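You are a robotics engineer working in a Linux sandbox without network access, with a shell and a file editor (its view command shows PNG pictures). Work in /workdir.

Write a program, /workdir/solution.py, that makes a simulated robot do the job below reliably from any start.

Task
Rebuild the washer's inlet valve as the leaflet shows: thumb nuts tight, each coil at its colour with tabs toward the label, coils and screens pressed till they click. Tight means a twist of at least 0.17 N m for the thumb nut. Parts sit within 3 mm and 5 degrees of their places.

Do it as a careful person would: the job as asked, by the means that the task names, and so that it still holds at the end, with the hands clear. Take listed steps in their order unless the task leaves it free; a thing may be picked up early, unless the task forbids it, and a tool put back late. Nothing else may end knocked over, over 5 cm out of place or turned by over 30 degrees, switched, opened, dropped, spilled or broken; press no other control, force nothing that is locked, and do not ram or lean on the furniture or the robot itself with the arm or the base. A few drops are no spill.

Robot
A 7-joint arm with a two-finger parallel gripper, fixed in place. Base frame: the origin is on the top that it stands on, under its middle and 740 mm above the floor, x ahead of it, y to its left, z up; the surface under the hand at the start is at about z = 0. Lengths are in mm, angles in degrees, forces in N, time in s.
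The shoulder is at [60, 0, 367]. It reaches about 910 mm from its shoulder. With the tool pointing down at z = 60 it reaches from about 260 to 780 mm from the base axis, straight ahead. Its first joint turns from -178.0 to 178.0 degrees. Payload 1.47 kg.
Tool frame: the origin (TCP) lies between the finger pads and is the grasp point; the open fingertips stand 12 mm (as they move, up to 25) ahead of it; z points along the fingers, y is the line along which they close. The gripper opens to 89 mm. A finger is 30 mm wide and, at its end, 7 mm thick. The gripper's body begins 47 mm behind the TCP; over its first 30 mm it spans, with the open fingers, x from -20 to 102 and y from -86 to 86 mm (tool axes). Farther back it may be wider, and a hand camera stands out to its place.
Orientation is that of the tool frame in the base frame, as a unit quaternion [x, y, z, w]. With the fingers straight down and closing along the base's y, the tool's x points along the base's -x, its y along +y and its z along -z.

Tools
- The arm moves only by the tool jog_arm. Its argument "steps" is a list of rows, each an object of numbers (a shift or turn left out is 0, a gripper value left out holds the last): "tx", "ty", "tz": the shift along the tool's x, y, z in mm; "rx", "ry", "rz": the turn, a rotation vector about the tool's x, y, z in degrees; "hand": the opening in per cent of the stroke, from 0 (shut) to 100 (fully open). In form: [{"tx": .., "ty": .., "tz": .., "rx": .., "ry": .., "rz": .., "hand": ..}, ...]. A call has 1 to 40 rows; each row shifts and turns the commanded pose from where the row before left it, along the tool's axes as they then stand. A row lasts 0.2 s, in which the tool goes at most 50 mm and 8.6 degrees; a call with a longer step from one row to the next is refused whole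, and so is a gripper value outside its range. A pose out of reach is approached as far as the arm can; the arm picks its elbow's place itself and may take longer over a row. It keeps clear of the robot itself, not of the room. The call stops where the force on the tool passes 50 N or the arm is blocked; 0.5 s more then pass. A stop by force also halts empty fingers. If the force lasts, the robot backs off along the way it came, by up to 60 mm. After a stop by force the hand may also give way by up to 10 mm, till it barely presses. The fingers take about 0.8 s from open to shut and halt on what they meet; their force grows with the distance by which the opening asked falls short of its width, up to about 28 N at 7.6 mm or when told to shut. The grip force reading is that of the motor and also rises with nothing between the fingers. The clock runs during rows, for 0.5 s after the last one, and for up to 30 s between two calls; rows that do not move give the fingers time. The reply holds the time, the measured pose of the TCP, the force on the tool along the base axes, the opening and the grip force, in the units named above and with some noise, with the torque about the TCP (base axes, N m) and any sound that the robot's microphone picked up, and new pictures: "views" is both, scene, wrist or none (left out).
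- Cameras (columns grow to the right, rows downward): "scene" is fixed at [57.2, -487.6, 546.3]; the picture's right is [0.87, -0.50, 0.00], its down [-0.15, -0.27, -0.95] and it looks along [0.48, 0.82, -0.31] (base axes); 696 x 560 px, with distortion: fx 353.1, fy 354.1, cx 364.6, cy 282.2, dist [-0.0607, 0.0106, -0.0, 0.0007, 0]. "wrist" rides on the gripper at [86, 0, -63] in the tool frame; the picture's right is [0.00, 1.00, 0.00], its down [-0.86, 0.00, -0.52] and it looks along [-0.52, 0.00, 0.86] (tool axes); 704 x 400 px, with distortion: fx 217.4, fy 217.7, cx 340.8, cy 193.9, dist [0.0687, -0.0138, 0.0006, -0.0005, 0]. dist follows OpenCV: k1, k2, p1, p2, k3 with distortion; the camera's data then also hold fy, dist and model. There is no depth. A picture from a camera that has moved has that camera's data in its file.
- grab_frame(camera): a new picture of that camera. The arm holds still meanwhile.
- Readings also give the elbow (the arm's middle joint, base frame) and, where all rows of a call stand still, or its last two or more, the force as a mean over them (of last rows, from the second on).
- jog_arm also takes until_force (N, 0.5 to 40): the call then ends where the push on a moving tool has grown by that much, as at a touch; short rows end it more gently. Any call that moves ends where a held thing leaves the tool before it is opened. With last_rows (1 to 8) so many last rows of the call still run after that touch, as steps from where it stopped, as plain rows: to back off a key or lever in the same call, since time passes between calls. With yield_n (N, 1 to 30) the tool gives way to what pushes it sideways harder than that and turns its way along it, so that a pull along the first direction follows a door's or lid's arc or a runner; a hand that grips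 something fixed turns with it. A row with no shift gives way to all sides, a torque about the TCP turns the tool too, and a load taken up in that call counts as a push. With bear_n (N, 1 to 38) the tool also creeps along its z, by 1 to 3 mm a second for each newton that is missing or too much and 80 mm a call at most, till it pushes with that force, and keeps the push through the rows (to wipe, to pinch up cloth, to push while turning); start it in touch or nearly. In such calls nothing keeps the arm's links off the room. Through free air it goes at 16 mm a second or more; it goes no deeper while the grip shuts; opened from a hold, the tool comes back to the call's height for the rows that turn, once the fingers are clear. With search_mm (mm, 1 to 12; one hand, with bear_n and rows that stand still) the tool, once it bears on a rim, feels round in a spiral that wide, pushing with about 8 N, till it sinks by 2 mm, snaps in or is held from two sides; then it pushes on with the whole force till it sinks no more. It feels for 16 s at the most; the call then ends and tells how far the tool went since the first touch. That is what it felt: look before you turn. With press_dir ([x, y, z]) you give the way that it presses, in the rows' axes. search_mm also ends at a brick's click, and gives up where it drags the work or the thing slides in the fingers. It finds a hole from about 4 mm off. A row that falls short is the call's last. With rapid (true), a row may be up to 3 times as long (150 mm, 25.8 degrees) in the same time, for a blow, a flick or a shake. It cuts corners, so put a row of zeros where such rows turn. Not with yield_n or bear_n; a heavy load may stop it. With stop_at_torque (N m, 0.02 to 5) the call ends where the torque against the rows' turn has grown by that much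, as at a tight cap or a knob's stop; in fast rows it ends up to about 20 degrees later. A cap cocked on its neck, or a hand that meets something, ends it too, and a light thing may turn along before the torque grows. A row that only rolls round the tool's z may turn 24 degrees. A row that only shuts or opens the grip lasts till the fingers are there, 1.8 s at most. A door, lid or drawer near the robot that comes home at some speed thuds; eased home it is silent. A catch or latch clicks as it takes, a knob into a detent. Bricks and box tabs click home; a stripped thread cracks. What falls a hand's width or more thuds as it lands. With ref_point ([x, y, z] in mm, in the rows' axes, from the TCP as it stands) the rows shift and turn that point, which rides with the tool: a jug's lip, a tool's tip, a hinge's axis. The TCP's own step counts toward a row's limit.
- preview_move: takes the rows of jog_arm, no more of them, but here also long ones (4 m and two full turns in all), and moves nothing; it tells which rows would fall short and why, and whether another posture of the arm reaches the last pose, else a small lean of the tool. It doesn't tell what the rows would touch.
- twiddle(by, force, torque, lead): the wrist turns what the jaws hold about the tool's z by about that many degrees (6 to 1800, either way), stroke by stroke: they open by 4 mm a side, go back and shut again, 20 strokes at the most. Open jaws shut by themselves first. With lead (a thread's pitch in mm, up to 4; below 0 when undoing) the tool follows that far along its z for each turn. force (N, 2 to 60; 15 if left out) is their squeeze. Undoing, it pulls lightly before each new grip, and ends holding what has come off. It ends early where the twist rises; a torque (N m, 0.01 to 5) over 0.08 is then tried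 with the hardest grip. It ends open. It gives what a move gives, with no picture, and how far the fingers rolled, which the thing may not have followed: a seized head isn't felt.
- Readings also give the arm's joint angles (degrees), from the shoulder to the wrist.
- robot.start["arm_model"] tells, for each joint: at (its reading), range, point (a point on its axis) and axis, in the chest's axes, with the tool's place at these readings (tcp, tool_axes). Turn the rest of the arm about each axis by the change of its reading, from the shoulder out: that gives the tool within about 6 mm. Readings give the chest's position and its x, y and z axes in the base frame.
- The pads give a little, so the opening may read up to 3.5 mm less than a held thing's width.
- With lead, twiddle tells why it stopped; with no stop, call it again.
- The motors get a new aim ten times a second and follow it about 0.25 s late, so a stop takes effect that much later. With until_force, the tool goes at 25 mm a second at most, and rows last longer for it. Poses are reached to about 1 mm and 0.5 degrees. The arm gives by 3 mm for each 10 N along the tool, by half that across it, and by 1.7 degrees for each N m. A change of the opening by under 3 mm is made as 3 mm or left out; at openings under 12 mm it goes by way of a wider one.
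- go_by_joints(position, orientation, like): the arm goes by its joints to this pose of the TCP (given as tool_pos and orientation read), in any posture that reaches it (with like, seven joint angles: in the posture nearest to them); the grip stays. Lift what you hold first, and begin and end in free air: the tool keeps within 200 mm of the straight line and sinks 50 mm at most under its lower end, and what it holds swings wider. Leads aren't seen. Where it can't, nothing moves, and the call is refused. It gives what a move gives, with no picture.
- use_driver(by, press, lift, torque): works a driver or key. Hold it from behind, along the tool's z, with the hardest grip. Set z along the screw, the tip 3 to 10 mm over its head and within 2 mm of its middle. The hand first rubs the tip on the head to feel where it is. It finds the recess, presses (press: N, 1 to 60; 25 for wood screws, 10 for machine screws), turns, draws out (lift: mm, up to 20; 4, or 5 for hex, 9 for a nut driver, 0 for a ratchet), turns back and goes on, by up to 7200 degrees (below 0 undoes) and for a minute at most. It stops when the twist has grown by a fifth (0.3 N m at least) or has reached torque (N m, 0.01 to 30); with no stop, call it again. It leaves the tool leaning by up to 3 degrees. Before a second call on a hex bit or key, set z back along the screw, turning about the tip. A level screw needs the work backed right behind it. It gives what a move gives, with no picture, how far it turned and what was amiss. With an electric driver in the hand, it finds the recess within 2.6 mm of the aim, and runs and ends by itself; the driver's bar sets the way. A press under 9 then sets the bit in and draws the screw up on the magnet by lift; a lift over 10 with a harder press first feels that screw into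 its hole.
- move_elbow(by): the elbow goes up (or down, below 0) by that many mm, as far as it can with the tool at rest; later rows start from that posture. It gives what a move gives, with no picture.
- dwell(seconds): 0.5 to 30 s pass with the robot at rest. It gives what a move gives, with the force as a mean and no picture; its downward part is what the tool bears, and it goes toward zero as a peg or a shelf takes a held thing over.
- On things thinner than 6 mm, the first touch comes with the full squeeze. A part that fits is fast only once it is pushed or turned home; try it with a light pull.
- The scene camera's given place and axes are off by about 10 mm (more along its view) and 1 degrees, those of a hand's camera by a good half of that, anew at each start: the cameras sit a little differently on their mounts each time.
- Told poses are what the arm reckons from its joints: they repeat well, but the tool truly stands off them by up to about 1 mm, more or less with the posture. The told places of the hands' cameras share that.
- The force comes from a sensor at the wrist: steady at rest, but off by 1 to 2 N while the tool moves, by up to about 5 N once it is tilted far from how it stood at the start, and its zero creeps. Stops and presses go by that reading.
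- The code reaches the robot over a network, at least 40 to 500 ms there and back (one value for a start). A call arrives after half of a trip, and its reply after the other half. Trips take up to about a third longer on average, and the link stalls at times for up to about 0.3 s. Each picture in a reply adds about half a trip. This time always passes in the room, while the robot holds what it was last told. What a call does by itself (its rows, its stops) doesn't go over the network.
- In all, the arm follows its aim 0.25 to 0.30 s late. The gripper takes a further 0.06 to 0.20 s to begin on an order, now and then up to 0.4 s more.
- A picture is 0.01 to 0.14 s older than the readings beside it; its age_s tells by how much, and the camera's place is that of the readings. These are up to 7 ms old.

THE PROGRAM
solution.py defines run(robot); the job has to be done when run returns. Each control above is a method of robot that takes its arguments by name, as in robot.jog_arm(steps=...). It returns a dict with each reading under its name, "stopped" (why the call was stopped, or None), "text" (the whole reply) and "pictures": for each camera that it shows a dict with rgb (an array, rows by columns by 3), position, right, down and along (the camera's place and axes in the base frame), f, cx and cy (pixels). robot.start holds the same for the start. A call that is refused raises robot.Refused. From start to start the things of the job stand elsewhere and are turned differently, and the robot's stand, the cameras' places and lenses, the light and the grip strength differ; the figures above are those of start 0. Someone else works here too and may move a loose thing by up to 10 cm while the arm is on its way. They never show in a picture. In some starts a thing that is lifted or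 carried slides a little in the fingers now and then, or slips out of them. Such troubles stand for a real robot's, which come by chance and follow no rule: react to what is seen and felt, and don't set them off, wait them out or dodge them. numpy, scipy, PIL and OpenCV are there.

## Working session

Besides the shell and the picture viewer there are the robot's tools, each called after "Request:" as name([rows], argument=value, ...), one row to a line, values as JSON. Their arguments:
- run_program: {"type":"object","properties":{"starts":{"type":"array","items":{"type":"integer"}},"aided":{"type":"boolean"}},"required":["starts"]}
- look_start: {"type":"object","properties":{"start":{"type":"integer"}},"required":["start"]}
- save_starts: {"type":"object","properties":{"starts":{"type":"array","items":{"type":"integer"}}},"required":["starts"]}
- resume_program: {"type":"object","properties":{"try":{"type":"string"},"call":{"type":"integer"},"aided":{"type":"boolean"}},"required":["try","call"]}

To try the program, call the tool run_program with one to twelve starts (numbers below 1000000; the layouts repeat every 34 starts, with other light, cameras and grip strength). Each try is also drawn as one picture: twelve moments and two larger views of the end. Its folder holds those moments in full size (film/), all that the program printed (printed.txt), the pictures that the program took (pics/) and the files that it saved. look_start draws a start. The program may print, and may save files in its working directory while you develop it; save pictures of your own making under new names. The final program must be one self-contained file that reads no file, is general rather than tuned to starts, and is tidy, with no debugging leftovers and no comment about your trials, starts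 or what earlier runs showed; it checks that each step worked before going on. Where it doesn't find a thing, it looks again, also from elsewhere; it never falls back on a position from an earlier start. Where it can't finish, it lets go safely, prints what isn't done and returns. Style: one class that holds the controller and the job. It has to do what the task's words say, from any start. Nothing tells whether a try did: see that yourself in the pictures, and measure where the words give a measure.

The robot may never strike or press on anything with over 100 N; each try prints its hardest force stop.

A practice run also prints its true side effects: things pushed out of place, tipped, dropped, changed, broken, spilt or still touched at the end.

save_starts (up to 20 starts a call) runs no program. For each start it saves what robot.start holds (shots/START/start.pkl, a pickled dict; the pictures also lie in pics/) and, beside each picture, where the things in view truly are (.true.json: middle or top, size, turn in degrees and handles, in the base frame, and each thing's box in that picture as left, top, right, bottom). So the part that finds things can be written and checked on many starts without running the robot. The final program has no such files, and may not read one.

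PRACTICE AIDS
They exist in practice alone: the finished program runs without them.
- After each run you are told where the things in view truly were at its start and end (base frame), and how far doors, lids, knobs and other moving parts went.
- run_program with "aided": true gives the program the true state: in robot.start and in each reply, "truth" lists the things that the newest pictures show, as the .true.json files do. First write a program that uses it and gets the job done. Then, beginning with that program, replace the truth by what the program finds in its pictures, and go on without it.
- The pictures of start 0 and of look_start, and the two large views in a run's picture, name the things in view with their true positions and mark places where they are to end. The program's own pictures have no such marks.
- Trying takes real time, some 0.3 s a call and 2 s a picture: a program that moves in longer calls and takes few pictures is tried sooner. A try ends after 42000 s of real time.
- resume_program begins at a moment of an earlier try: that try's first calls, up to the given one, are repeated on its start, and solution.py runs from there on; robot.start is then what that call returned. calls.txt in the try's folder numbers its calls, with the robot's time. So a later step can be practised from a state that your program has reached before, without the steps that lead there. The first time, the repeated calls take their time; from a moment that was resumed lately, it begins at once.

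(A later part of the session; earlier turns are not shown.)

```bash
cd /workdir/dev && cat p3_arm.py; cat devlog.py t4.py
```

```text
# --------------------------------------------------------------------------- the robot

WRIST = [cylinder(50, -300, -85), box(-21, 21, -66, 66, -85, -48), box(62, 104, -20, 20, -125, -46)]
PLATFORM = [box(-135, 135, -130, 215, 60, 109)]
CARRY_HEIGHT, SAFE_HEIGHT, EASY_REACH = 150.0, 400.0, 580.0
THREAD_PITCH = 0.8
# The twist (N m) asked of each run of three turns; it is less at last, in case the fingers slip on the nut.
NUT_TORQUES = (0.24, 0.24, 0.24, 0.24, 0.21, 0.19)
ATTEMPTS = 8
CALIBRATION_STANCES = [(190, 0, -10), (160, 100, 0), (160, 130, -25), (160, 20, 5), (160, -70, -25), (160, -110, 0),
                       (180, -40, 0), (180, 60, -15), (200, 150, -10), (200, -150, -10), (220, 50, 0), (220, 0, -30)]


class ValveBuilder:
    """Drives the arm and rebuilds the valve."""

    def __init__(self, robot):
        self.robot = robot
        self.clicked = False
        self.note(robot.start)
        self.aim_p, self.aim_R = self.p, self.R
        model, chest = robot.start["arm_model"], np.array(robot.start["chest position"], float)
        self.joint_zero, self.joint_range = np.array(model["at"]), np.array(model["range"])
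        self.joint_points, self.joint_axes = np.array(model["point"]) + chest, np.array(model["axis"])
        self.zero_p, self.zero_R = np.array(model["tcp"]) + chest, np.array(model["tool_axes"]).T
        self.shoulder = self.joint_points[0]
        camera = robot.start["pictures"]["wrist"]
        self.camera_at, self.camera_along = (camera["position"] - self.p) @ self.R, camera["along"] @ self.R
        self.mount, self.gains = np.zeros(6), np.ones(3)
        self.valve = None
        self.tall = np.zeros((0, 3))
        # Parts: lying about, as they stood when taken, as last known, not there at a closer look, and on the valve.
        self.loose, self.taken, self.missed, self.refuted, self.fitted = [], [], [], [], []
        self.slants = cycle([(0, 0), (70, 0), (0, -20), (-70, 0), (35, 10)])
        # The part in the hand, in the tool frame, and its width at the grip.
        self.held, self.held_width = None, 0.0

    # ----------------------------------------------------------------------- kinematics

    def forward(self, joints):
        """The tool's pose and the joints' points and axes at these joint angles."""
        R, p, points, axes = np.eye(3), np.zeros(3), [], []
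        for point, axis, angle in zip(self.joint_points, self.joint_axes, joints - self.joint_zero):
            points.append(R @ point + p)
            axes.append(R @ axis)
            spin = turn(axis * angle)
            p, R = p + R @ (point - spin @ point), R @ spin
        return R @ self.zero_p + p, R @ self.zero_R, np.array(points), np.array(axes)

    def posture(self, p, R, margin=1.0):
        """Joint angles for a pose with the elbow straight up, or None if it's beyond easy reach."""
        joints = np.array([heading(p - 247 * R[:, 2] - self.shoulder), 10, 0, 115, 0, 55, 0])
        joints[6] = wrap(heading(self.forward(joints)[1][:, 1]) - heading(R[:, 1]))
        free = [0, 1, 3, 4, 5, 6]
        for _ in range(40):
            now_p, now_R, points, axes = self.forward(joints)
            error = np.r_[p - now_p, 200 * cv2.Rodrigues(R @ now_R.T)[0].ravel()]
            if norm(error) < 0.3:
                joints[6] = wrap(joints[6])
                room = np.minimum(joints - self.joint_range[:, 0], self.joint_range[:, 1] - joints)
                return joints if room.min() > margin and joints[3] > 39 + margin else None
            slopes = np.vstack([np.cross(axes, now_p - points).T, 200 * axes.T])[:, free]
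            step = np.degrees(np.linalg.solve(slopes.T @ slopes + 50 * np.eye(6), slopes.T @ error))
            joints[free] += step * min(1, 20 / np.abs(step).max())
        return None

    # ----------------------------------------------------------------------- moving

    def note(self, reply):
        self.reply = reply
        self.p, self.R = np.array(reply["tool_pos"], float), Rotation.from_quat(reply["orientation"]).as_matrix()
        self.opening = reply["gripper_width"]
        self.clicked |= bool(re.search("snap|click", str(reply.get("heard"))))
        return reply

    def rows_to(self, p, R, step, turn_step=8.0):
        shift, spin = p - self.aim_p, turn_of(self.aim_R.T @ R)
        count = int(max(1, np.ceil(norm(shift) / step), np.ceil(norm(spin) / turn_step)))
        rows = [np.r_[shift @ (self.aim_R @ turn(spin * i / count)), spin] / count for i in range(count)]
        return [dict(zip(("tx", "ty", "tz", "rx", "ry", "rz"), map(float, row))) for row in rows]

    def glide(self, p, R=None, step=30.0, settle=0, **options):
        """Moves the tool in a straight line; says whether it got there without a stop."""
        R = self.aim_R if R is None else R
        rows = self.rows_to(p, R, step) + [{}] * settle
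        for first in range(0, len(rows), 40):
            reply = self.note(self.robot.jog_arm(steps=rows[first:first + 40], **options))
            if "on the row's line" in str(reply["stopped"]):
                way = (p - self.aim_p) / max(norm(p - self.aim_p), 1e-6)
                self.aim_p = self.aim_p + way * (way @ (self.p - self.aim_p))
                self.adopt_pose(1.5, 0.7)
                return False
            if reply["stopped"] or "out of reach" in reply["text"]:
                self.adopt_pose()
                return False
        self.aim_p, self.aim_R = p, R
        return True

    def adopt_pose(self, shift=0.0, angle=0.0):
        """Takes the measured pose as the commanded one where they differ by more than this."""
        if norm(self.p - self.aim_p) > shift:
            self.aim_p = self.p
        if norm(turn_of(self.aim_R.T @ self.R)) > angle:
            self.aim_R = self.R

    def swing(self, p, R):
        """Goes through free air to a pose, elbow up; says whether it got there."""
        joints = self.posture(p, R)
        if joints is None:
            return False
        try:
            self.note(self.robot.go_by_joints(position=p.tolist(), like=joints.tolist(),
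                                              orientation=Rotation.from_matrix(R).as_quat().tolist()))
        except self.robot.Refused:
            return False
        self.aim_p, self.aim_R = p, R
        self.adopt_pose(4, 2)
        return not self.reply["stopped"] and norm(self.p - p) < 4

    def set_opening(self, width):
        self.note(self.robot.jog_arm(steps=[{"hand": float(np.clip(width / 0.89, 0, 100))}]))

    # ----------------------------------------------------------------------- keeping clear

    def on_valve(self, seat):
        return placed(seat, self.valve.p, self.valve.R)

    def assembly(self):
        """The valve and the parts that are on it."""
        return [self.valve] + [self.on_valve(seat) for seat in self.fitted]

    def in_hand(self):
        """The held part where it now is, as a list of none or one."""
        return [placed(self.held, self.p, self.R)] if self.held else []

    def obstacles(self):
        """Points on all that the hand must miss, each with a berth to give it."""
        groups = [(self.tall, 22), (outline(PLATFORM, self.p, 2)[0], 3)]
        for thing in self.loose + (self.assembly() if self.valve else []):
            groups.append((outline(SHAPES[thing.kind], 1e3 * X, 3)[0] @ thing.R.T + thing.p, 0))
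        return np.vstack([np.c_[points, np.full(len(points), berth)] for points, berth in groups])

    @staticmethod
    def clearance(obstacles, p, R, opening, load=()):
        """How far the hand at this pose stays from the obstacles, up to 60 mm."""
        local = (obstacles[:, :3] - p) @ R
        near = (norm(local[:, :2]) < 200) & (local[:, 2] < 130)
        gaps = distance(hand_shape(opening) + WRIST + list(load), local[near]) - obstacles[near, 3]
        return gaps.min(initial=60.0)

    def route(self, p, R):
        """Where to leave and where to arrive for a swing to a pose: as low as has room all the way."""
        obstacles, load, best = self.obstacles(), [], (-np.inf, None)
        if self.held:
            corners = grid(*np.transpose(bounds(self.held.kind))) @ self.held.R.T + self.held.p
            load = [Solid(False, corners.min(0), corners.max(0), None)]
        for height in CARRY_HEIGHT + np.array([0, 40, 90, 150, 220, 290]) + (self.valve.p[2] if self.valve else 0):
            ends = [(raised(at, axes, height), axes) for at, axes in ((self.aim_p, self.aim_R), (p, R))]
            first, last = (self.posture(*end) for end in ends)
            if last is None:
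                continue
            way = np.linspace(self.reply["joint angles"] if first is None else first, last, 16)
            room = [self.clearance(obstacles, *self.forward(joints)[:2], self.opening, load) for joints in way]
            if min(room) > 15:
                return ends[0][0], ends[1][0]
            best = max(best, (min(room), (ends[0][0], ends[1][0])), key=lambda item: item[0])
        return best[1] if best[0] > 0 else None

    def travel(self, p, R):
        """Rises, swings over and comes down to a pose; says whether it got there. If not, it rises clear."""
        ends = self.route(p, R) if self.posture(p, R) is not None else None
        if ends is None:
            return False
        arrived = ((norm(ends[0] - self.aim_p) < 1 or self.glide(ends[0])) and self.swing(ends[1], R)
                   and (norm(p - ends[1]) < 0.1 or self.glide(p, step=20)))
        if not arrived and self.aim_p[2] < SAFE_HEIGHT - 5:
            self.glide(np.r_[self.aim_p[:2], SAFE_HEIGHT], step=5, until_force=8)
        return arrived

    # ----------------------------------------------------------------------- looking

    def look(self):
        """A wrist picture, taken once the arm is still."""
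        self.note(self.robot.jog_arm(steps=[{}], views="wrist"))
        view = make_view(self.reply["pictures"]["wrist"], self.mount, self.gains)
        view.cover = [(hand_shape(self.opening), self.p, self.R)]
        return view

    def views_of(self, target, stances):
        """Pictures of target from those stances (range, roll, lean) that have room; roll 0 faces the robot."""
        for range_, roll, lean in stances:
            R = tool_axes(heading(self.shoulder - target) + roll, lean)
            p = target - R @ (self.camera_at + range_ * self.camera_along)
            if self.clearance(self.obstacles(), p, R, self.opening) > 16 and self.travel(p, R):
                yield self.look()

    def spot_valve(self):
        """Looks down from high up, farther and farther to both sides, till the valve is seen."""
        start = heading(self.p - self.shoulder)
        self.glide(np.r_[self.aim_p[:2], SAFE_HEIGHT], step=45)
        for reach, bearing in product((450, 600, 300), (0, -30, 30, -65, 65, -100, 100, -140, 140)):
            target = self.shoulder * [1, 1, 0] + turn(Z * (start + bearing)) @ X * reach
            for view in self.views_of(target, [(500, 0, -22)]):
                valve, score = detect_valve(view, 0)
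                log('spot', valve, score)
                if score > 0.42:
                    self.valve = valve
                    return
        raise RuntimeError("the valve is nowhere to be seen")

    def stereo_sets(self):
        """Pictures from high over the valve in four directions, each with two more from a step aside."""
        sets = []
        for view in self.views_of(self.valve.p, [(520, roll, -22) for roll in (135, 45, -45, -135)]):
            sets.append([view])
            origin = self.aim_p
            for axis in view.R.T[:2]:
                self.glide(origin + 50 * axis * np.sign(axis @ (self.shoulder - origin)))
                sets[-1].append(self.look())
        if len(sets) < 2:
            raise RuntimeError("the valve's surroundings can't be seen")
        return sets

    def map_surroundings(self, sets):
        """Finds what stands tall around the valve: points on which two sets of pictures agree."""
        for view in sum(sets, []):
            remount(view, self.mount)
        clouds, agreed = [], []
        for views in sets:
            points = stereo_points(*views)
            offsets = points - self.valve.p
            clouds.append(points[(offsets[:, 2] > 60) & (offsets[:, 2] < 330) & (norm(offsets[:, :2]) > 110)
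                                 & (distance(PLATFORM, points) > 40)])
        for i, points in enumerate(clouds):
            rest = cKDTree(np.vstack(clouds[:i] + clouds[i + 1:]))
            agreed.append(points[rest.query_ball_point(points, 35, return_length=True) > 8])
        self.tall = np.vstack(agreed)
        face = self.tall[self.tall[:, 2] > self.valve.p[2] + 90]
        if len(face) > 50:
            self.tall = np.vstack([self.tall, leaflet_through(face, self.valve.p[2])])
        log('tall', len(sets), len(self.tall))

    def calibrate(self):
        """Views the valve from several sides and touches it, to find both its place and the camera's true seat."""
        sightings = []
        for view in self.views_of(self.valve.p + 45 * Z, CALIBRATION_STANCES):
            valve, score = match_valve(view, self.valve, 30 if len(sightings) < 3 else 12, 2)
            log('match', score, valve)
            if score < 0.45:
                continue
            valve = fit([view], valve, [5, 5, 5], [1, 1, 2], reaches=(2.5, 2, 1.5, 1.25, 1))
            sightings.append((view, relative(valve, view.p, view.R)))
            self.mount, self.valve, misfits = solve_mount(sightings)
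            log('calib', edge_score(view, valve), self.mount, self.valve.p, heading(self.valve.R[:, 0]), misfits)
            if misfits.max() > 8:
                sightings.pop(misfits.argmax())
            elif len(sightings) >= 6:
                break
        if len(sightings) < 4:
            raise RuntimeError("the valve can't be seen well enough from close by")
        self.mount, self.valve, misfits = solve_mount(sightings, self.feel_level())
        log('felt', self.mount, self.valve.p, misfits)

    def feel_level(self):
        """The valve's height by a touch of the fingertips on its middle cup; None if they feel nothing there."""
        self.set_opening(24)
        p = self.valve.p + (RIM_Z + tip_reach(24) + 5) * Z
        yaws = heading(self.valve.R[:, 0]) + np.arange(0, 360, 90)
        for _, R in islice(self.ranked([(p, tool_axes(yaw), 0) for yaw in yaws], 24), 2):
            touched = self.descend_to(p, R) and not self.glide(self.aim_p - 10 * Z, step=0.7, until_force=3)
            level = self.p[2] - tip_reach(24) - RIM_Z
            log('level', touched, level - self.valve.p[2], self.reply['force'])
            self.withdraw(20)
            if touched and abs(level - self.valve.p[2]) < 3.5:
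                return level
        return None

import pickle, time, traceback
_LOG = open('log.txt', 'w')
def _f(a):
    if isinstance(a, Thing): return f'<{a.kind} {_f(a.p)} t{angle_between(a.R[:,2],Z):.0f} yaw{heading(a.R[:,0]):.1f}>'
    if isinstance(a, np.ndarray): return '[' + ' '.join(f'{x:.2f}' for x in a.ravel()) + ']'
    if isinstance(a, (float, np.floating)): return f'{a:.2f}'
    if isinstance(a, (list, tuple)) and a and not isinstance(a[0], (int,str)): return '(' + ', '.join(_f(x) for x in a) + ')'
    return str(a)
def log(*a):
    _LOG.write(f'#{Spy.n} ' + ' '.join(_f(x) for x in a) + '\n'); _LOG.flush()
class Spy:
    n = 0; job = None
    KNOWN = {'stopped','text','time_s','tool_pos','orientation','force','wrist_torque','gripper_width','finger_force','joint angles','elbow','chest position','chest axes','truth','pictures',"joints allow a turn about the tool's z of",'mean force'}
    def __init__(s, r):
        s.r = r; s.start = r.start; s.Refused = r.Refused; s.f = open('spy.txt', 'w'); s.truth = r.start.get('truth')
    def __getattr__(s, name):
        def call(**k):
            Spy.n += 1
            d = {a: b for a, b in k.items() if a not in ('steps', 'orientation', 'like', 'position')}
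            if 'steps' in k:
                d['n'] = len(k['steps'])
                for key in ('tx','ty','tz','rx','ry','rz'):
                    v = sum(r.get(key, 0) for r in k['steps'])
                    if abs(v) > 0.005: d[key] = round(v, 2)
                h = [round(r['hand']) for r in k['steps'] if 'hand' in r]
                if h: d['hand'] = h[-1]
            if 'position' in k: d['p'] = _f(np.array(k['position']))
            ds = ' '.join(f'{a}={b}' for a, b in d.items())
            try: rep = getattr(s.r, name)(**k)
            except s.r.Refused as x:
                s.f.write(f'#{Spy.n} {name} {ds} REFUSED {x}\n'); s.f.flush(); raise
            extra = {a: b for a, b in rep.items() if a not in s.KNOWN and not a.startswith('stopped in')}
            st = (rep.get('stopped') or '').replace("; the commanded pose now lies on the row's line, as far along as the tool got", '').replace('the force on the tool changed by as much as was asked', 'force')
            s.f.write(f"#{Spy.n} {rep.get('time_s')} {name} {ds} -> {rep.get('tool_pos')} F{rep.get('force')} T{rep.get('wrist_torque')} w{rep.get('gripper_width')} g{rep.get('finger_force')} {st} {extra or ''}" + (f" J{rep.get('joint angles')}" if name in ('go_by_joints','twiddle') else '') + '\n'); s.f.flush()
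            if rep.get('pictures'):
                s.truth = rep.get('truth')
                j = Spy.job
                state = {a: [tuple(t) for t in getattr(j, a)] for a in ('loose', 'fitted')} if j else {}
                if j: state.update(tall=j.tall.astype(np.float16), mount=j.mount, gains=j.gains, valve=j.valve and tuple(j.valve), held=j.held and tuple(j.held))
                pickle.dump((dict(rep), state), open(f'v{Spy.n:04d}.pkl', 'wb'))
            return rep
        return call
def truth(kind=None,p=None):
    T=[t for t in (Spy.me.truth or []) if kind is None or t['name'].endswith(kind)]
    if p is not None: T=sorted(T,key=lambda t:norm(t['centre']-p))[:1]
    if T: log('      TRUE',' | '.join(f"{t['name']} {t['centre']} y{t.get('yaw')} t{t.get('tilt')} {t.get('foot_top_z')}" for t in T))
def truth(kind=None,p=None):
    T=[t for t in (Spy.me.truth or []) if kind is None or t['name'].endswith(kind)]
    if p is not None: T=sorted(T,key=lambda t:norm(t['centre']-p))[:1]
    if T: log('      TRUE',' | '.join(f"{t['name']} {t['centre']} y{t.get('yaw')} t{t.get('tilt')} {t.get('foot_top_z')}" for t in T))
ValveBuilder.experiment=lambda b,seats:None
def run(robot):
    robot=Spy(robot); Spy.me=robot; b=ValveBuilder(robot); Spy.job=b
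    pickle.dump(robot.start.get('truth'),open('truth0.pkl','wb'))
    b.rebuild()
```

```bash
cd /workdir/dev && cat p1_geom.py
```

```text
"""Rebuilds a washer's inlet valve with a 7-joint arm and its wrist camera.

Lengths are in mm, angles in degrees and forces in N, in the base frame unless said otherwise.
"""
import re
from collections import namedtuple
from contextlib import suppress
from itertools import chain, cycle, islice, permutations, product
from types import SimpleNamespace

import cv2
import numpy as np
from scipy.optimize import least_squares
from scipy.spatial import cKDTree
from scipy.spatial.transform import Rotation

# --------------------------------------------------------------------------- shapes

X, Y, Z = np.eye(3)

# A thing is a named shape at a place p with axes R. A shape is a list of upright cylinders and
# boxes, given by two corners; one without height is a mark or a hole's edge.
Thing = namedtuple("Thing", "kind p R")
Solid = namedtuple("Solid", "round low high tint")


def cylinder(radius, z0, z1, x=0.0, y=0.0, tint=None):
    return Solid(True, np.array([x - radius, y - radius, z0], float),
                 np.array([x + radius, y + radius, z1], float), tint)


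def box(x0, x1, y0, y1, z0, z1, tint=None):
    return Solid(False, np.array([x0, y0, z0], float), np.array([x1, y1, z1], float), tint)


CUPS, STUDS, PORTS = (-40.0, 0.0, 40.0), (-80.0, 80.0), (-32.0, 32.0)
PORT_Y, LABEL_Y, LABEL_Z, RIM_Z = 52.0, -45.2, 14.5, 47.0
LEAFLET_SIZE, LEAFLET_SLOPE = (420.0, 193.0, 265.0), 1.7
COLOURS = ("red", "yellow", "blue")
COILS = tuple(colour + " coil" for colour in COLOURS)

SHAPES = {
    "valve": [box(-100, 100, -61.5, 71.5, 0, 13.2), box(-62.6, 62.6, -60.2, -37.9, LABEL_Z, LABEL_Z)]
    + [box(x - 17, x + 17, LABEL_Y - 5.3, LABEL_Y + 5.3, LABEL_Z, LABEL_Z) for x in CUPS]
    + [cylinder(r, z0, z1, x) for x in CUPS for r, z0, z1 in ((17, 14, 47), (13.5, 47, 47))]
    + [cylinder(r, z0, z1, x, PORT_Y) for x in PORTS for r, z0, z1 in ((12.2, 36, 50), (9.85, 50, 50))]
    + [cylinder(r, z0, z1, x) for x in STUDS for r, z0, z1 in ((9, 14, 47), (2.5, 47, 61))],
    "diaphragm": [cylinder(12.1, 0.5, 3.5, tint="orange"), cylinder(5.9, 3.5, 12, tint="white")],
    "guide tube": [cylinder(12.4, 0, 3, tint="white"), cylinder(9, 3, 11, tint="white"),
                   cylinder(5.4, 11, 38.7, tint="white"), cylinder(4, 40, 40)],
    "retainer plate": [box(-93, 93, -16.8, 16.8, 0, 1.3), box(-93, 93, -16.8, -15.3, 1.3, 7.5),
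                       box(-93, 93, 15.3, 16.8, 1.3, 7.5)]
    + [cylinder(10, 1.3, 1.3, x) for x in CUPS] + [cylinder(3.4, 1.3, 1.3, x) for x in STUDS],
    "thumb nut": [cylinder(6, 0, 7.6), cylinder(11.5, 7.6, 16.9, tint="brass"), cylinder(2.55, 16.9, 16.9),
                  cylinder(2.55, 0, 0)],
    "screen": [cylinder(12.4, 8.4, 10.3, tint="green"), cylinder(8.8, 0, 8.4, tint="green"),
               cylinder(7.6, 10.3, 19.9, tint="grey")],
    "coil body": [box(-13.4, 13.4, -13.8, 13.8, 0, 24)],
    "coil tabs": [box(-8.8, 8.8, -13.7, -8.6, 24, 27.9, tint="black"),
                  box(2, 8.2, -11.7, -10.9, 27.9, 35.7), box(-8.2, -2, -11.7, -10.9, 27.9, 35.7)],
}
SHAPES.update({colour + " coil": [SHAPES["coil body"][0]._replace(tint=colour), box(-13.8, 13.8, -8.8, 8.8, 0.4, 23),
                                  cylinder(6, 0, 0), cylinder(6, 24, 24), *SHAPES["coil tabs"]] for colour in COLOURS})
# A shape's core is what looks the same from above however the shape is turned about its axis.
SHAPES.update({kind + " core": [solid for solid in shape
                                if solid.round and solid.high[2] and not (solid.low + solid.high)[:2].any()]
               for kind, shape in SHAPES.items()})

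# How a part is handled: its width at the grip, the fingertips' height over its base, in how many ways it may be
# turned on its seat (0 for any), the seat's height, the rise that clears the seat, the height over the seat under
# which it has gone in, and its height in its tray.
Handling = namedtuple("Handling", "width grip_z ways seat_z entry inside tray_z")
HANDLING = {
    "diaphragm": Handling(12.0, 3.6, 0, 40.0, 7.0, 5.0, 5.0),
    "guide tube": Handling(11.0, 16.0, 0, 44.0, 9.0, 1.8, 5.0),
    "retainer plate": Handling(33.6, 1.0, 2, 47.0, 37.0, 5.5, 13.0),
    "thumb nut": Handling(23.0, 8.0, 0, 48.5, 13.0, 9.8, 5.0),
    "screen": Handling(16.0, 10.4, 0, 42.0, 8.0, 4.5, 5.0),
    **dict.fromkeys(COILS, Handling(28.0, 9.0, 1, 55.5, 29.0, 10.0, 5.0)),
}
# These are gripped with the fingertips resting on their flange.
FLANGED = ("diaphragm", "screen")
# These are pressed home: the fingers' opening for it, and the point on the part that lies between their tips.
PRESSED = {"screen": (18.5, np.array([0, 0, 10.3])), **dict.fromkeys(COILS, (15.0, np.array([0, 8.5, 24])))}
# How a part that has fallen over may lie: the tilt of its axis, and its turn about that axis.
LYING = {"diaphragm": [(126, 0), (180, 0)], "guide tube": [(100, 0)], "retainer plate": [],
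         "thumb nut": [(57, 0), (90, 0), (180, 0)], "screen": [(64, 0), (115, 0), (180, 0)],
         **dict.fromkeys(COILS, [(90, 0), (90, 90), (90, 180), (90, 270), (155, 270)])}
# The leans of the tool at which the wrist and the camera stay off the table.
LEANS = np.arange(-58, 31, 4)

# Each tint's hue, how far from it a hue may lie, and the least saturation.
TINTS = {"red": (1, 18, 0.1), "orange": (14, 13, 0.3), "yellow": (54, 12, 0.15), "green": (132, 35, 0.2),
         "blue": (215, 25, 0.2), "brass": (45, 22, 0.1)}


def turn(vector):
    """The rotation matrix of a rotation vector."""
    return cv2.Rodrigues(np.radians(np.asarray(vector, float)))[0]


def turn_of(matrix):
    """The rotation vector of a rotation matrix."""
    return Rotation.from_matrix(matrix).as_rotvec(degrees=True)


def norm(vectors):
    return np.linalg.norm(vectors, axis=-1)


def heading(vector):
    return float(np.degrees(np.arctan2(vector[1], vector[0])))


def angle_between(a, b):
    return float(np.degrees(np.arccos(np.clip(a @ b, -1, 1))))


def wrap(angle):
    return (angle + 180) % 360 - 180


def grid(*axes):
    return np.stack(np.meshgrid(*axes, indexing="ij"), -1).reshape(-1, len(axes)).astype(float)


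def spread(limit, step):
    count = int(round(limit / step))
    return np.arange(-count, count + 1) * step


def bounds(kind):
    return np.min([solid.low for solid in SHAPES[kind]], 0), np.max([solid.high for solid in SHAPES[kind]], 0)


def middle_of(thing):
    return thing.p + thing.R @ np.mean(bounds(thing.kind), 0)


def has_fallen(thing):
    return thing.R[2, 2] < 0.75


def underside(thing):
    """The height of a thing's lowest point."""
    return thing.p[2] + (outline(SHAPES[thing.kind], 1e3 * X, 2)[0] @ thing.R[2]).min()


def waist(kind):
    """The widest piece of a shape."""
    return max(SHAPES[kind], key=lambda solid: solid.high[0])


def grip_width(part):
    """A standing part is gripped as its handling says, a fallen one by its waist."""
    return 2 * waist(part.kind).high[0] if has_fallen(part) else HANDLING[part.kind].width


def spun(thing, vector):
    """The thing turned about its middle."""
    pivot, spin = middle_of(thing), turn(vector)
    return Thing(thing.kind, pivot + spin @ (thing.p - pivot), spin @ thing.R)


def placed(thing, p, R):
    """A thing given in a frame at p with axes R, in the base frame."""
    return Thing(thing.kind, p + R @ thing.p, R @ thing.R)


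def relative(thing, p, R):
    """A thing as seen from a frame at p with axes R."""
    return Thing(thing.kind, (thing.p - p) @ R, R.T @ thing.R)


def overlap(a, b):
    """Whether, seen from above, the middle of either thing lies on the other."""
    def covers(thing, point):
        low, high = bounds(thing.kind)
        local = ((point - middle_of(thing)) * [1, 1, 0]) @ thing.R
        return (np.abs(local) < (high - low) / 2 + 6).all()

    return covers(a, middle_of(b)) or covers(b, middle_of(a))


def tool_axes(yaw, lean=0.0):
    """Fingers down, the camera looking along yaw; a positive lean swings the tips that way."""
    return turn(Z * yaw) @ turn(-Y * lean) @ np.diag([-1.0, 1.0, -1.0])


def raised(p, R, height):
    """Where a tool is once it has risen to a height: back along itself, or straight up if it leans far."""
    way = R[:, 2] if R[2, 2] < -0.85 else Z
    return p + way * max(0, height - p[2]) / way[2]


def righting_lean(held_axes):
    """The lean of the tool that brings a part, held with these axes, nearest to upright."""
    return max(range(LEANS[0], LEANS[-1] + 1), key=lambda lean: (tool_axes(0, lean) @ held_axes)[2, 2])


def tip_reach(opening):
    """How far the fingertips stand ahead of the TCP: they swing on 50 mm links."""
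    return float(np.sqrt(50 ** 2 - ((opening - 20) / 2) ** 2) - 25)


def hand_shape(opening):
    """The fingers and their links, in the tool frame."""
    tip, half, solids = tip_reach(opening), opening / 2, []
    for wide, outer, z0, z1 in ((15, 7, tip - 16, tip), (15, 13, tip - 38, tip - 16),
                                (16, 24, tip - 58, tip - 38), (18, 40, tip - 90, tip - 58)):
        solids += [box(-wide, wide, half, half + outer, z0, z1), box(-wide, wide, -half - outer, -half, z0, z1)]
    return solids


def outline(shape, eye, spacing):
    """Points on a shape's edges and silhouettes as seen from eye, with their tangents."""
    points, tangents = [], []

    def add_line(a, b):
        length = norm(b - a)
        count = int(min(length / spacing, 6 + length / (4 * spacing)))
        if count:
            points.append(a + (b - a) * ((np.arange(count) + 0.8) / (count + 0.6))[:, None])
            tangents.append(np.tile((b - a) / length, (count, 1)))

    for solid in shape:
        middle, half = (solid.low + solid.high) / 2, (solid.high - solid.low) / 2
        levels = {solid.low[2], solid.high[2]}
        if solid.round:
            a = np.linspace(0, 2 * np.pi, max(10, int(2 * np.pi * half[0] / spacing)), endpoint=False)
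            for z in levels:
                points.append(np.c_[middle[0] + half[0] * np.cos(a), middle[1] + half[0] * np.sin(a), 0 * a + z])
                tangents.append(np.c_[-np.sin(a), np.cos(a), 0 * a])
            towards = (eye - middle)[:2]
            a = np.arctan2(towards[1], towards[0]) + np.array([-1, 1]) * np.arccos(min(1, half[0] / norm(towards)))
            corners = middle[:2] + half[0] * np.c_[np.cos(a), np.sin(a)]
        else:
            corners = middle[:2] + half[:2] * np.array([[-1, -1], [1, -1], [1, 1], [-1, 1]])
            for z in levels:
                for i in range(4):
                    add_line(np.r_[corners[i - 1], z], np.r_[corners[i], z])
        for corner in corners:
            add_line(np.r_[corner, solid.low[2]], np.r_[corner, solid.high[2]])
    return np.vstack(points), np.vstack(tangents)


def hidden(shape, points, eye, grow):
    """Which points the shape, grown by a margin, hides from eye."""
    sight = eye - points
    sight[np.abs(sight) < 1e-9] = 1e-9
    result = np.zeros(len(points), bool)
    for solid in shape:
        if solid.low[2] == solid.high[2]:
            continue
        a, b = (solid.low - grow - points) / sight, (solid.high + grow - points) / sight
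        enter, leave = np.minimum(a, b), np.maximum(a, b)
        if solid.round:
            radius = (solid.high[0] - solid.low[0]) / 2 + grow
            offset = (points - (solid.low + solid.high) / 2)[:, :2]
            square, mixed = (sight[:, :2] ** 2).sum(1), (offset * sight[:, :2]).sum(1)
            root = np.sqrt(np.maximum(mixed ** 2 - square * ((offset ** 2).sum(1) - radius ** 2), 0))
            enter[:, :2], leave[:, :2] = ((-mixed - root) / square)[:, None], ((-mixed + root) / square)[:, None]
        result |= np.maximum(enter.max(1), 0) < np.minimum(leave.min(1), 1)
    return result


def distance(shape, points):
    """The signed distance of each point from a shape."""
    result = np.full(len(points), np.inf)
    for solid in shape:
        offset, half = np.abs(points - (solid.low + solid.high) / 2), (solid.high - solid.low) / 2
        excess = np.c_[norm(offset[:, :2]) - half[0], offset[:, 2] - half[2]] if solid.round else offset - half
        result = np.minimum(result, norm(np.maximum(excess, 0)) + np.minimum(excess.max(1), 0))
    return result


# --------------------------------------------------------------------------- pictures

def make_view(picture, mount, gains):
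    """A picture with its corrected colours and camera, and its edge directions."""
    smooth = cv2.GaussianBlur(np.float32(picture["rgb"] * gains), (0, 0), 0.6)
    dx, dy = (cv2.Sobel(smooth, -1, *order, scale=1 / 8) for order in ((1, 0), (0, 1)))
    xx, yy, xy = (dx * dx).sum(2), (dy * dy).sum(2), (dx * dy).sum(2)
    view = SimpleNamespace(
        rgb=smooth, edges=np.dstack([xx - yy, 2 * xy]) / (xx + yy + 60)[..., None], cover=[],
        told_p=np.array(picture["position"], float),
        told_R=turn(turn_of(np.array([picture["right"], picture["down"], picture["along"]], float).T)),
        focal=np.array([picture["f"], picture.get("fy", picture["f"])]),
        centre=np.array([picture["cx"], picture["cy"]]), dist=np.array(picture.get("dist", np.zeros(5)), float))
    remount(view, mount)
    return view


def remount(view, mount):
    view.p, view.R = view.told_p + view.told_R @ mount[:3], view.told_R @ turn(mount[3:])


def project(view, points):
    """Pixels of points; those behind or far beside the camera land outside the picture."""
    local = (points - view.p) @ view.R
    depth = np.maximum(local[..., 2], 1e-3)
    x, y = local[..., 0] / depth, local[..., 1] / depth
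    r2 = x * x + y * y
    k1, k2, p1, p2, k3 = view.dist
    gain = 1 + r2 * (k1 + r2 * (k2 + r2 * k3))
    pixels = np.stack([x * gain + 2 * p1 * x * y + p2 * (r2 + 2 * x * x),
                       y * gain + 2 * p2 * x * y + p1 * (r2 + 2 * y * y)], -1) * view.focal + view.centre
    pixels[r2 > 3.6] = -100
    return pixels


def rays(view, pixels):
    """The directions in which pixels look, scaled to a depth of one."""
    matrix = np.array([[view.focal[0], 0, view.centre[0]], [0, view.focal[1], view.centre[1]], [0, 0, 1]])
    flat = cv2.undistortPoints(np.asarray(pixels, float).reshape(-1, 1, 2), matrix, view.dist)[:, 0]
    return np.c_[flat, np.ones(len(flat))] @ view.R.T


def in_picture(view, pixels, margin=4):
    return ((pixels > margin) & (pixels < np.array(view.rgb.shape[1::-1]) - 1 - margin)).all(-1)


def sample(image, pixels, mode=cv2.INTER_LINEAR):
    return cv2.remap(image, pixels.astype(np.float32), None, mode)


def unobstructed(view, points, others=()):
    """Which points lie in the picture, clear of the fingers and of the other things."""
    clear = in_picture(view, project(view, points))
    for shape, p, R in view.cover + [(SHAPES[other.kind], other.p, other.R) for other in others]:
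        clear &= ~hidden(shape, (points - p) @ R, (view.p - p) @ R, 0.4)
    return clear


def seen_edges(view, thing, others=(), spacing=2.0):
    """A thing's visible edge points and their normals in the picture."""
    shape, eye = SHAPES[thing.kind], (view.p - thing.p) @ thing.R
    points, tangents = outline(shape, eye, spacing)
    keep = ~hidden(shape, points, eye, -0.25)
    points, tangents = points[keep] @ thing.R.T + thing.p, tangents[keep] @ thing.R.T
    keep = unobstructed(view, points, others)
    along = project(view, points[keep] + 0.1 * tangents[keep]) - project(view, points[keep])
    return points[keep], along[:, ::-1] * [1, -1] / (norm(along)[:, None] + 1e-9)


def edge_scores(view, thing, shifts, others=(), spacing=2.0, crosswise=False):
    """For each shift of a thing, how well its edges, or those across most others, lie on the picture's (0 to 1)."""
    points, normals = seen_edges(view, thing, others, spacing)
    doubled = np.c_[normals[:, 0] ** 2 - normals[:, 1] ** 2, 2 * normals[:, 0] * normals[:, 1]]
    if crosswise:
        across = doubled @ doubled.sum(0) < 0
        points, doubled = points[across], doubled[across]
    if len(points) < 12:
        return np.zeros(len(shifts))
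    return np.concatenate([(sample(view.edges, project(view, points + some[:, None])) * doubled).sum(2).mean(1)
                           for some in np.array_split(shifts, len(shifts) // 400 + 1)])


def edge_score(view, thing, others=(), crosswise=False):
    return float(edge_scores(view, thing, np.zeros((1, 3)), others, 1.0 if crosswise else 2.0, crosswise)[0])


def best_shift(view, guesses, shifts, others=(), spacing=3.0):
    """The best of several guesses at a thing, each tried at all the shifts."""
    scores = np.array([edge_scores(view, guess, shifts, others, spacing) for guess in guesses])
    i, j = np.unravel_index(scores.argmax(), scores.shape)
    return guesses[i]._replace(p=guesses[i].p + shifts[j])


def nearest_edges(view, pixels, normals, reach):
    """Offsets along the normals to the best edge within reach, and weights for them."""
    steps = np.arange(-reach - 0.5, reach + 0.51, 0.25)
    profile = sample(view.rgb, pixels[:, None] + normals[:, None] * steps[:, None], cv2.INTER_CUBIC)
    slope, steps = norm(profile[:, 4:] - profile[:, :-4]), steps[3:-3]
    before, here, after = slope[:, :-2], slope[:, 1:-1], slope[:, 2:]
    merit = np.sqrt(here) * ((here >= before) & (here > after) & (here > 6)) * np.exp(-0.7 * (steps / reach) ** 2)
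    best = np.arange(len(pixels)), merit.argmax(1)
    bend = np.minimum(before[best] - 2 * here[best] + after[best], -1e-6)
    offsets = steps[best[1]] + np.clip(0.125 * (before[best] - after[best]) / bend, -0.25, 0.25)
    return offsets, (merit[best] > 0) * here[best] / (here[best] + 12)


def fit(views, thing, shift_play, turn_play, others=(), axes=np.eye(3), reaches=(2.5, 2.0, 1.5, 1.25)):
    """Fits a thing's edges to the pictures'. The plays say how freely it may move along or about the axes."""
    play, moved = np.r_[shift_play, turn_play] + 1e-6, np.zeros(6)
    for reach in reaches:
        pivot, rows = middle_of(thing), [np.zeros((0, 8))]
        for view in views:
            points, normals = seen_edges(view, thing, others)
            if len(points) >= 12:
                pixels = project(view, points)
                motions = list(axes.T) + [np.cross(np.radians(axis), points - pivot) for axis in axes.T]
                slopes = [((project(view, points + 0.01 * m) - pixels) * normals).sum(1) * 100 for m in motions]
                rows.append(np.array([*slopes, *nearest_edges(view, pixels, normals, reach)]).T)
        rows = np.vstack(rows)
        slopes, offsets, weights, step = rows[:, :6], rows[:, 6], rows[:, 7], np.zeros(6)
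        for scale in (reach, reach / 2, reach / 3, reach / 4):
            trust = weights / (1 + ((offsets - slopes @ step) / scale) ** 2)
            step = np.linalg.solve(slopes.T * trust @ slopes + np.diag(play ** -2.0),
                                   slopes.T * trust @ offsets - moved / play ** 2)
        moved += step
        thing = spun(thing, axes @ step[3:])
        thing = thing._replace(p=thing.p + axes @ step[:3])
    return thing
```

```bash
cd /workdir/dev && cat p2_find.py; cat ed2.py seg.sh ex.sh t8.py
```

```text
# --------------------------------------------------------------------------- finding things

TILE = grid(spread(15, 1.5), spread(15, 1.5), [0])


def has_tint(colours, tint, saturation=0.0):
    """Which pixels of an image have that tint."""
    hue, chroma, value = np.moveaxis(cv2.cvtColor(np.float32(colours) / 255, cv2.COLOR_RGB2HSV), -1, 0)
    if tint == "white":
        return (chroma < 0.24) & (value > 0.3)
    if tint == "grey":
        return chroma < 0.35
    middle, width, least = TINTS[tint]
    glare = (value > 0.85) & (chroma < 0.3) & (tint == "brass")
    return (np.abs(wrap(hue - middle)) < width) & (chroma > max(least, saturation)) | glare


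def tint_shares(view, thing, others=()):
    """For each of a thing's tints, the share of its visible surface that shows it. Black is duller than the rest."""
    shape, shares, vivid = SHAPES[thing.kind], [], np.inf
    angles = np.radians(np.arange(15, 360, 30))
    for solid in (solid for solid in shape if solid.tint):
        ring = np.c_[np.cos(angles), np.sin(angles)]
        ring /= 1 if solid.round else np.abs(ring).max(1)[:, None]
        points = np.vstack([np.c_[ring * r, 0 * angles + z] for r, z in ((0.75, 1), (1, 0), (0.75, -1))])
        points = (solid.low + solid.high + points * (solid.high - solid.low)) / 2
        points = points[~hidden(shape, points, (view.p - thing.p) @ thing.R, -0.25)] @ thing.R.T + thing.p
        points = points[unobstructed(view, points, others)]
        if len(points):
            colours = sample(view.rgb, project(view, points)[None])
            if solid.tint == "black":
                shares.append(0.35 + 0.3 * np.mean(np.ptp(colours, axis=2) < 0.6 * vivid))
            else:
                shares.append(has_tint(colours, solid.tint).mean())
                vivid = np.percentile(np.ptp(colours, axis=2), 75)
    return shares


def likeness(view, thing, others=()):
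    """How well a thing's edges and tints match the picture (about 0 to 1)."""
    return edge_score(view, thing, others) * 2 * min([0.5] + tint_shares(view, thing, others))


def blobs(view, tint, level, saturation=0.27):
    """The middles of the well saturated patches of a tint, taken to lie at that height."""
    _, _, stats, middles = cv2.connectedComponentsWithStats(np.uint8(has_tint(view.rgb, tint, saturation)))
    directions = rays(view, middles)[1:][stats[1:, cv2.CC_STAT_AREA] > 8]
    return [view.p + ray * (level - view.p[2]) / ray[2] for ray in directions if ray[2] < -0.3]


def sight_axes(view, point):
    """Axes whose z is the line of sight to a point."""
    along = (point - view.p) / norm(point - view.p)
    right = np.cross(view.R[:, 1], along)
    right /= norm(right)
    return np.array([right, np.cross(along, right), along]).T


def match_valve(view, guess, span, yaw_span, fitted=(), others=()):
    """The valve fitted to a picture, searched for within span of a guess, and its score."""
    def around(valve):
        return [placed(part, valve.p, valve.R) for part in fitted] + list(others)

    axes, step = sight_axes(view, guess.p), max(1.5, norm(guess.p - view.p) / 110)
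    for shifts, yaws in ((grid(spread(span, step), spread(span, step), spread(span, 3 * step)), spread(yaw_span, 2)),
                         (grid(spread(1, 0.5), spread(1, 0.5), spread(2, 1)) * step, spread(1, 1))):
        guess = best_shift(view, [spun(guess, Z * yaw) for yaw in yaws], shifts @ axes.T, around(guess), 5.0)
    seen = fit([view], guess, [5, 5, 5], [0.3, 0.3, 2], around(guess), reaches=(2.5, 2, 1.5, 1.25, 1))
    return seen, edge_score(view, seen, around(seen))


def detect_valve(view, level, fitted=(), others=()):
    """The likeliest valve in a picture and its score, starting from the red and blue on its label."""
    guesses = []
    for red, blue in product(blobs(view, "red", level + LABEL_Z), blobs(view, "blue", level + LABEL_Z)):
        for red_x, blue_x in permutations(CUPS, 2):
            scale = abs(blue_x - red_x) / max(norm(blue - red), 1)
            if abs(scale - 1) < 0.15:
                R = turn(Z * heading((blue - red) * (blue_x - red_x)))
                guesses.append(Thing("valve", (red + blue) / 2 - R @ [(red_x + blue_x) / 2, LABEL_Y, LABEL_Z], R))
    return max((match_valve(view, guess, 16, 4, fitted, others) for guess in guesses),
               key=lambda match: match[1], default=(None, 0.0))


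def in_full_view(view, thing, others=()):
    """Whether most of a thing lies in the picture and is hidden by nothing."""
    points = grid(*np.linspace(*bounds(thing.kind), 5)[1:4].T) @ thing.R.T + thing.p
    return unobstructed(view, points, others).mean() > 0.7


def tiles(view, centre, radius):
    """The middles of the tiles, each searched by itself, that cover the picture within radius of centre."""
    spots = centre + grid(spread(radius, 30), spread(radius, 30), [0])
    return spots[(norm(spots - centre) <= radius + 15) & in_picture(view, project(view, spots), 12)]


def detect(view, kind, centre, radius, others=()):
    """Upright parts of a kind that may stand within radius of centre, at its height, with their likeness."""
    peaks, found = [], []
    for spot in tiles(view, centre, radius):
        scores = edge_scores(view, Thing(kind + " core", spot, np.eye(3)), TILE)
        peak = Thing(kind, spot + TILE[scores.argmax()], np.eye(3))
        if scores.max() > 0.3 and max(tint_shares(view, peak)[:1], default=1) > 0.25:
            peaks.append((scores.max(), peak))
    ways = HANDLING[kind].ways
    for _, peak in sorted(peaks, key=lambda item: -item[0])[:12]:
        for yaws in np.arange(0, 360 / ways, 6 / ways).reshape(4, -1) if ways else [[0]]:
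            part = best_shift(view, [spun(peak, Z * yaw) for yaw in yaws], grid(spread(1, 1), spread(1, 1), [0]))
            part = fit([view], part, [2, 2, 0], [0, 0, 3 * (ways > 0)], others, reaches=(2, 1.5))
            if in_full_view(view, part, others):
                found.append((likeness(view, part, others), part))
                if kind == "retainer plate":
                    part = match_askew(view, part)
                    found.append((likeness(view, part, others) - 0.1, part))
    return found


def match_askew(view, plate):
    """The plate fitted to a picture in case it lies off its rests, or with one end on something."""
    sight = plate.p - view.p
    guesses = [spun(plate, plate.R[:, 1] * pitch) for pitch in spread(12, 3)]
    plate = best_shift(view, guesses, np.outer(spread(14, 2), sight / sight[2]))
    return fit([view], plate, [3, 3, 3], [0, 3, 3], axes=plate.R)


def lying_poses(kind, spot):
    """The ways in which a part may lie with its middle over a spot, in groups of like ones."""
    for (tilt, roll), quarter in product(LYING[kind], range(0, 360, 90)):
        part = Thing(kind, np.zeros(3), turn(Y * tilt) @ turn(Z * roll))
        part = part._replace(p=spot - np.r_[middle_of(part)[:2], underside(part)])
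        yield [spun(part, Z * yaw) for yaw in range(quarter, quarter + 90, 10 if tilt < 180 else 90)]


def evidence(view, thing, others=()):
    """How much of a picture a thing explains, by which one pose of it is weighed against another."""
    return (likeness(view, thing, others) - 0.25) * len(seen_edges(view, thing, others)[0])


def detect_dropped(view, kind, centre, radius, others=()):
    """Like detect, for parts that may also lie on their side or on their head."""
    tints, guesses, found = [solid.tint for solid in SHAPES[kind] if solid.tint], [], []
    for spot, tint in product(tiles(view, centre, radius), tints[:1]):
        pixels = project(view, spot + TILE + 12 * Z)[None]
        marked = has_tint(sample(view.rgb, pixels), tint, 0.25) & (norm(sample(view.edges, pixels)) > 0.5)
        if (marked[0] & unobstructed(view, spot + TILE + 12 * Z, others)).sum() > 5:
            guesses += [best_shift(view, poses, TILE) for poses in lying_poses(kind, spot)]
    guesses = [guess for guess in guesses if edge_score(view, guess, crosswise=True) > 0]
    parts = [fit([view], guess, [3, 3, 1], [3, 3, 5], reaches=(3, 2, 2, 1.5))
             for guess in sorted(guesses, key=lambda guess: -evidence(view, guess))[:40]]
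    parts = [part for part in parts if edge_score(view, part, crosswise=True) > 0.25]
    parts += [part for _, part in detect(view, kind, centre, radius, others)]
    for part in sorted(parts, key=lambda each: -evidence(view, each, others) * (0.8 if has_fallen(each) else 1)):
        if in_full_view(view, part, others) and not any(overlap(part, other) for _, other in found):
            found.append((likeness(view, part, others), part))
    return found


def solve_mount(sightings, level=None):
    """The camera's true seat and the valve's pose that best explain sightings of it, and each sighting's misfit."""
    def misfit(x):
        errors, R = [x[:3] / 10, x[3:6] / 0.6, x[9:11] / 0.08], turn(x[9:] * [1, 1, 0]) @ turn(Z * x[11])
        for view, seen in sightings:
            remount(view, x[:6])
            seen = placed(seen, view.p, view.R)
            errors += [(seen.p + 40 * (seen.R - R)[:, 2] - place(x)) / 0.25, turn_of(seen.R @ R.T) / 0.12]
        return np.concatenate(errors)

    def place(x):
        return x[6:9] if level is None else np.r_[x[6:8], level]

    last_view, last_seen = sightings[-1]
    guess = placed(last_seen, last_view.told_p, last_view.told_R)
    solved = least_squares(misfit, np.r_[np.zeros(6), guess.p, 0, 0, heading(guess.R[:, 0])], loss="soft_l1", f_scale=2)
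    valve = Thing("valve", place(solved.x), turn(Z * solved.x[11]))
    return solved.x[:6], valve, np.abs(solved.fun[8:]).reshape(-1, 6).max(1)


def stereo_points(first, *shifted):
    """Points on the edges in a picture, placed by pictures from beside it that look the same way."""
    rows, columns = np.nonzero(cv2.Canny(np.uint8(first.rgb), 20, 45))
    found = []
    for pixels in np.array_split(np.c_[columns, rows][::len(rows) // 14000 + 1, None], 20):
        points, cost = first.p + rays(first, pixels)[:, None] / np.linspace(1e-5, 1 / 170, 120)[:, None], 0
        for view in shifted:
            seen = project(view, points)
            for offset in grid(spread(3, 1.5), spread(3, 1.5)):
                cost += np.abs(sample(view.rgb, seen + offset) - sample(first.rgb, pixels + offset)) @ np.ones(3)
        best = cost.argmin(1)
        rival = np.where(np.abs(np.arange(cost.shape[1]) - best[:, None]) > 4, cost, np.inf).min(1)
        found.append(points[np.arange(len(points)), best][cost.min(1) < 0.7 * rival])
    return np.vstack(found)


def leaflet_through(points, level):
    """Points all over the leaflet and its stand, wherever it may be, given some on its leaning face."""
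    def misfit(yaw):
        feet = (points @ turn(Z * yaw))[:, 0] - (points[:, 2] - level) / LEAFLET_SLOPE
        return np.abs(feet - np.median(feet)), np.median(feet)

    yaw = min(range(360), key=lambda each: np.median(misfit(each)[0]))
    errors, foot = misfit(yaw)
    left, right = np.percentile((points @ turn(Z * yaw))[errors <= 3 * np.median(errors), 1], [2, 98])
    width, depth, height = LEAFLET_SIZE
    y, z = grid(np.arange(min(left, right - width), max(right, left + width), 15), np.linspace(60, height, 15)).T
    return np.vstack([np.c_[foot + x, y, z + level] for x in (z / LEAFLET_SLOPE, depth + 0 * z)]) @ turn(Z * yaw).T


def rep(f,a,b,n=1):
    s=open(f).read(); assert s.count(a)==n,(f,a,s.count(a)); open(f,'w').write(s.replace(a,b))
def span(f,a,b,new):
    s=open(f).read(); i=s.index(a); j=s.index(b,i); open(f,'w').write(s[:i]+new+s[j:])
#!/bin/sh
# seg.sh run from to [spy]
f=/workdir/runs/$1/${4:-log}.txt
awk -v a=$2 -v b=$3 '{n=substr($1,2)+0} /^#/ && n>=a && n<=b' $f | grep -v " cand " | sed 's/z\[-\?0.00 -\?0.00 1.00\] //g' | cut -c1-${W:-190}
for r in "$@"; do echo "== $r $(grep ' level ' ../runs/$r/log.txt | cut -c1-22)"; grep -A1 "DROPPED\|FLIPPED\|GOT\|TROUBLE\| sight \|EXP\|Error\|set down" ../runs/$r/log.txt | grep "DROPPED\|FLIPPED\|GOT\|TROUBLE\| sight \|EXP ==\|Error\|TRUE\|set down" | grep -v "raise\|b.fetch" | sed 's/  */ /g; s/ yaw[-0-9.]*//; s/thumb nut \|inlet screen \|screen \|guide tube \|diaphragm //; s/False//; s/\.[0-9]*\([] ,]\)/\1/2g; s/#[0-9]* TRUE/T/; s/ y[-0-9]* \(t[0-9]*\).*/ \1/; s/set down.*/SET/;s/GOT.*/GOT/' | cut -c1-60 | tr '\n' ';' | cut -c1-1900; echo; done
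def truth(kind=None,p=None):
    T=[t for t in (Spy.me.truth or []) if kind is None or t['name'].endswith(kind)]
    if p is not None: T=sorted(T,key=lambda t:norm(t['centre']-p))[:1]
    if T: log('      TRUE',' | '.join(f"{t['name']} {t['centre']} y{t.get('yaw')} t{t.get('tilt')} {t.get('foot_top_z')}" for t in T))
ValveBuilder.experiment=lambda b,seats:None
def run(robot):
    robot=Spy(robot); Spy.me=robot; b=ValveBuilder(robot); Spy.job=b
    pickle.dump(robot.start.get('truth'),open('truth0.pkl','wb'))
    b.rebuild()
def rev(part):
    w=waist(part.kind); c=part.p+part.R@(w.low+w.high)/2; S=turn(part.R[:,0]*180)
    return Thing(part.kind,c+S@(part.p-c),S@part.R)
def experiment(b,seats):
    rng=np.random.default_rng(int(b.valve.p[0]))
    for seat in (seats[7],seats[3],seats[0],seats[9]):
        log('EXP =====',seat.kind)
        try:
            b.fetch(seat)
            R=tool_axes(heading(b.aim_R[:,1])-90,-56)
            b.glide(b.aim_p+Z*rng.uniform(15,50),R)
            b.missed+=b.in_hand(); b.release(); b.glide(b.aim_p+40*Z)
            for k in range(2):
                b.take_stock(b.missed[-1].p)
                F=[p for p in b.loose if p.kind==seat.kind and has_fallen(p)]
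                if F: break
            log('DROPPED'); truth(seat.kind,b.missed[-1].p)
            if not F and seat.kind=='diaphragm':
                b.fetch(seat); b.travel(b.p*[1,1,0]+Z*110,tool_axes(heading(b.shoulder-b.p)+90,-60)); b.glide(b.aim_p,b.aim_R@turn(Y*30)); b.missed+=b.in_hand(); b.release();  b.glide(b.aim_p+40*Z,b.aim_R@turn(-Y*40))
                b.take_stock(b.missed[-1].p); log('DROPPED'); truth(seat.kind,b.missed[-1].p)
            if F and seat.kind!='guide tube' and rng.random()<0.6:
                known=F[0]; b.loose=[o for o in b.loose if o is not known]
                grip=b.approach(known,b.righting_grips(rev(known))); view=b.look(); part=b.confirm(view,known)
                if part: b.pick(part,grip,[view]); b.held=rev(b.held); b.set_down(); b.take_stock(b.missed[-1].p); log('FLIPPED'); truth(seat.kind,b.missed[-1].p)
        except Exception: log('EXP',traceback.format_exc())
        for k in range(3):
            try:
                if k: b.free_hand(); b.take_stock(b.p)
                b.fetch(seat); b.look(); log('GOT',b.in_hand()[0]); truth(seat.kind,b.p); b.set_down(); break
            except RuntimeError as e: log('TROUBLE',e)
    raise LookupError('test')
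ValveBuilder.experiment=experiment
_find=ValveBuilder.find
def find(b,kind):
    if b.missed and b.missed[-1].kind==kind and getattr(b,'nm',0)!=len(b.missed) and not any(p.kind==kind and norm((p.p-b.missed[-1].p)[:2])<30 for p in b.loose): b.take_stock(b.missed[-1].p)
    b.nm=len(b.missed)
    p=_find(b,kind)
    return next((q for q in b.loose if q.kind==kind and has_fallen(q)),p)
ValveBuilder.find=find
```

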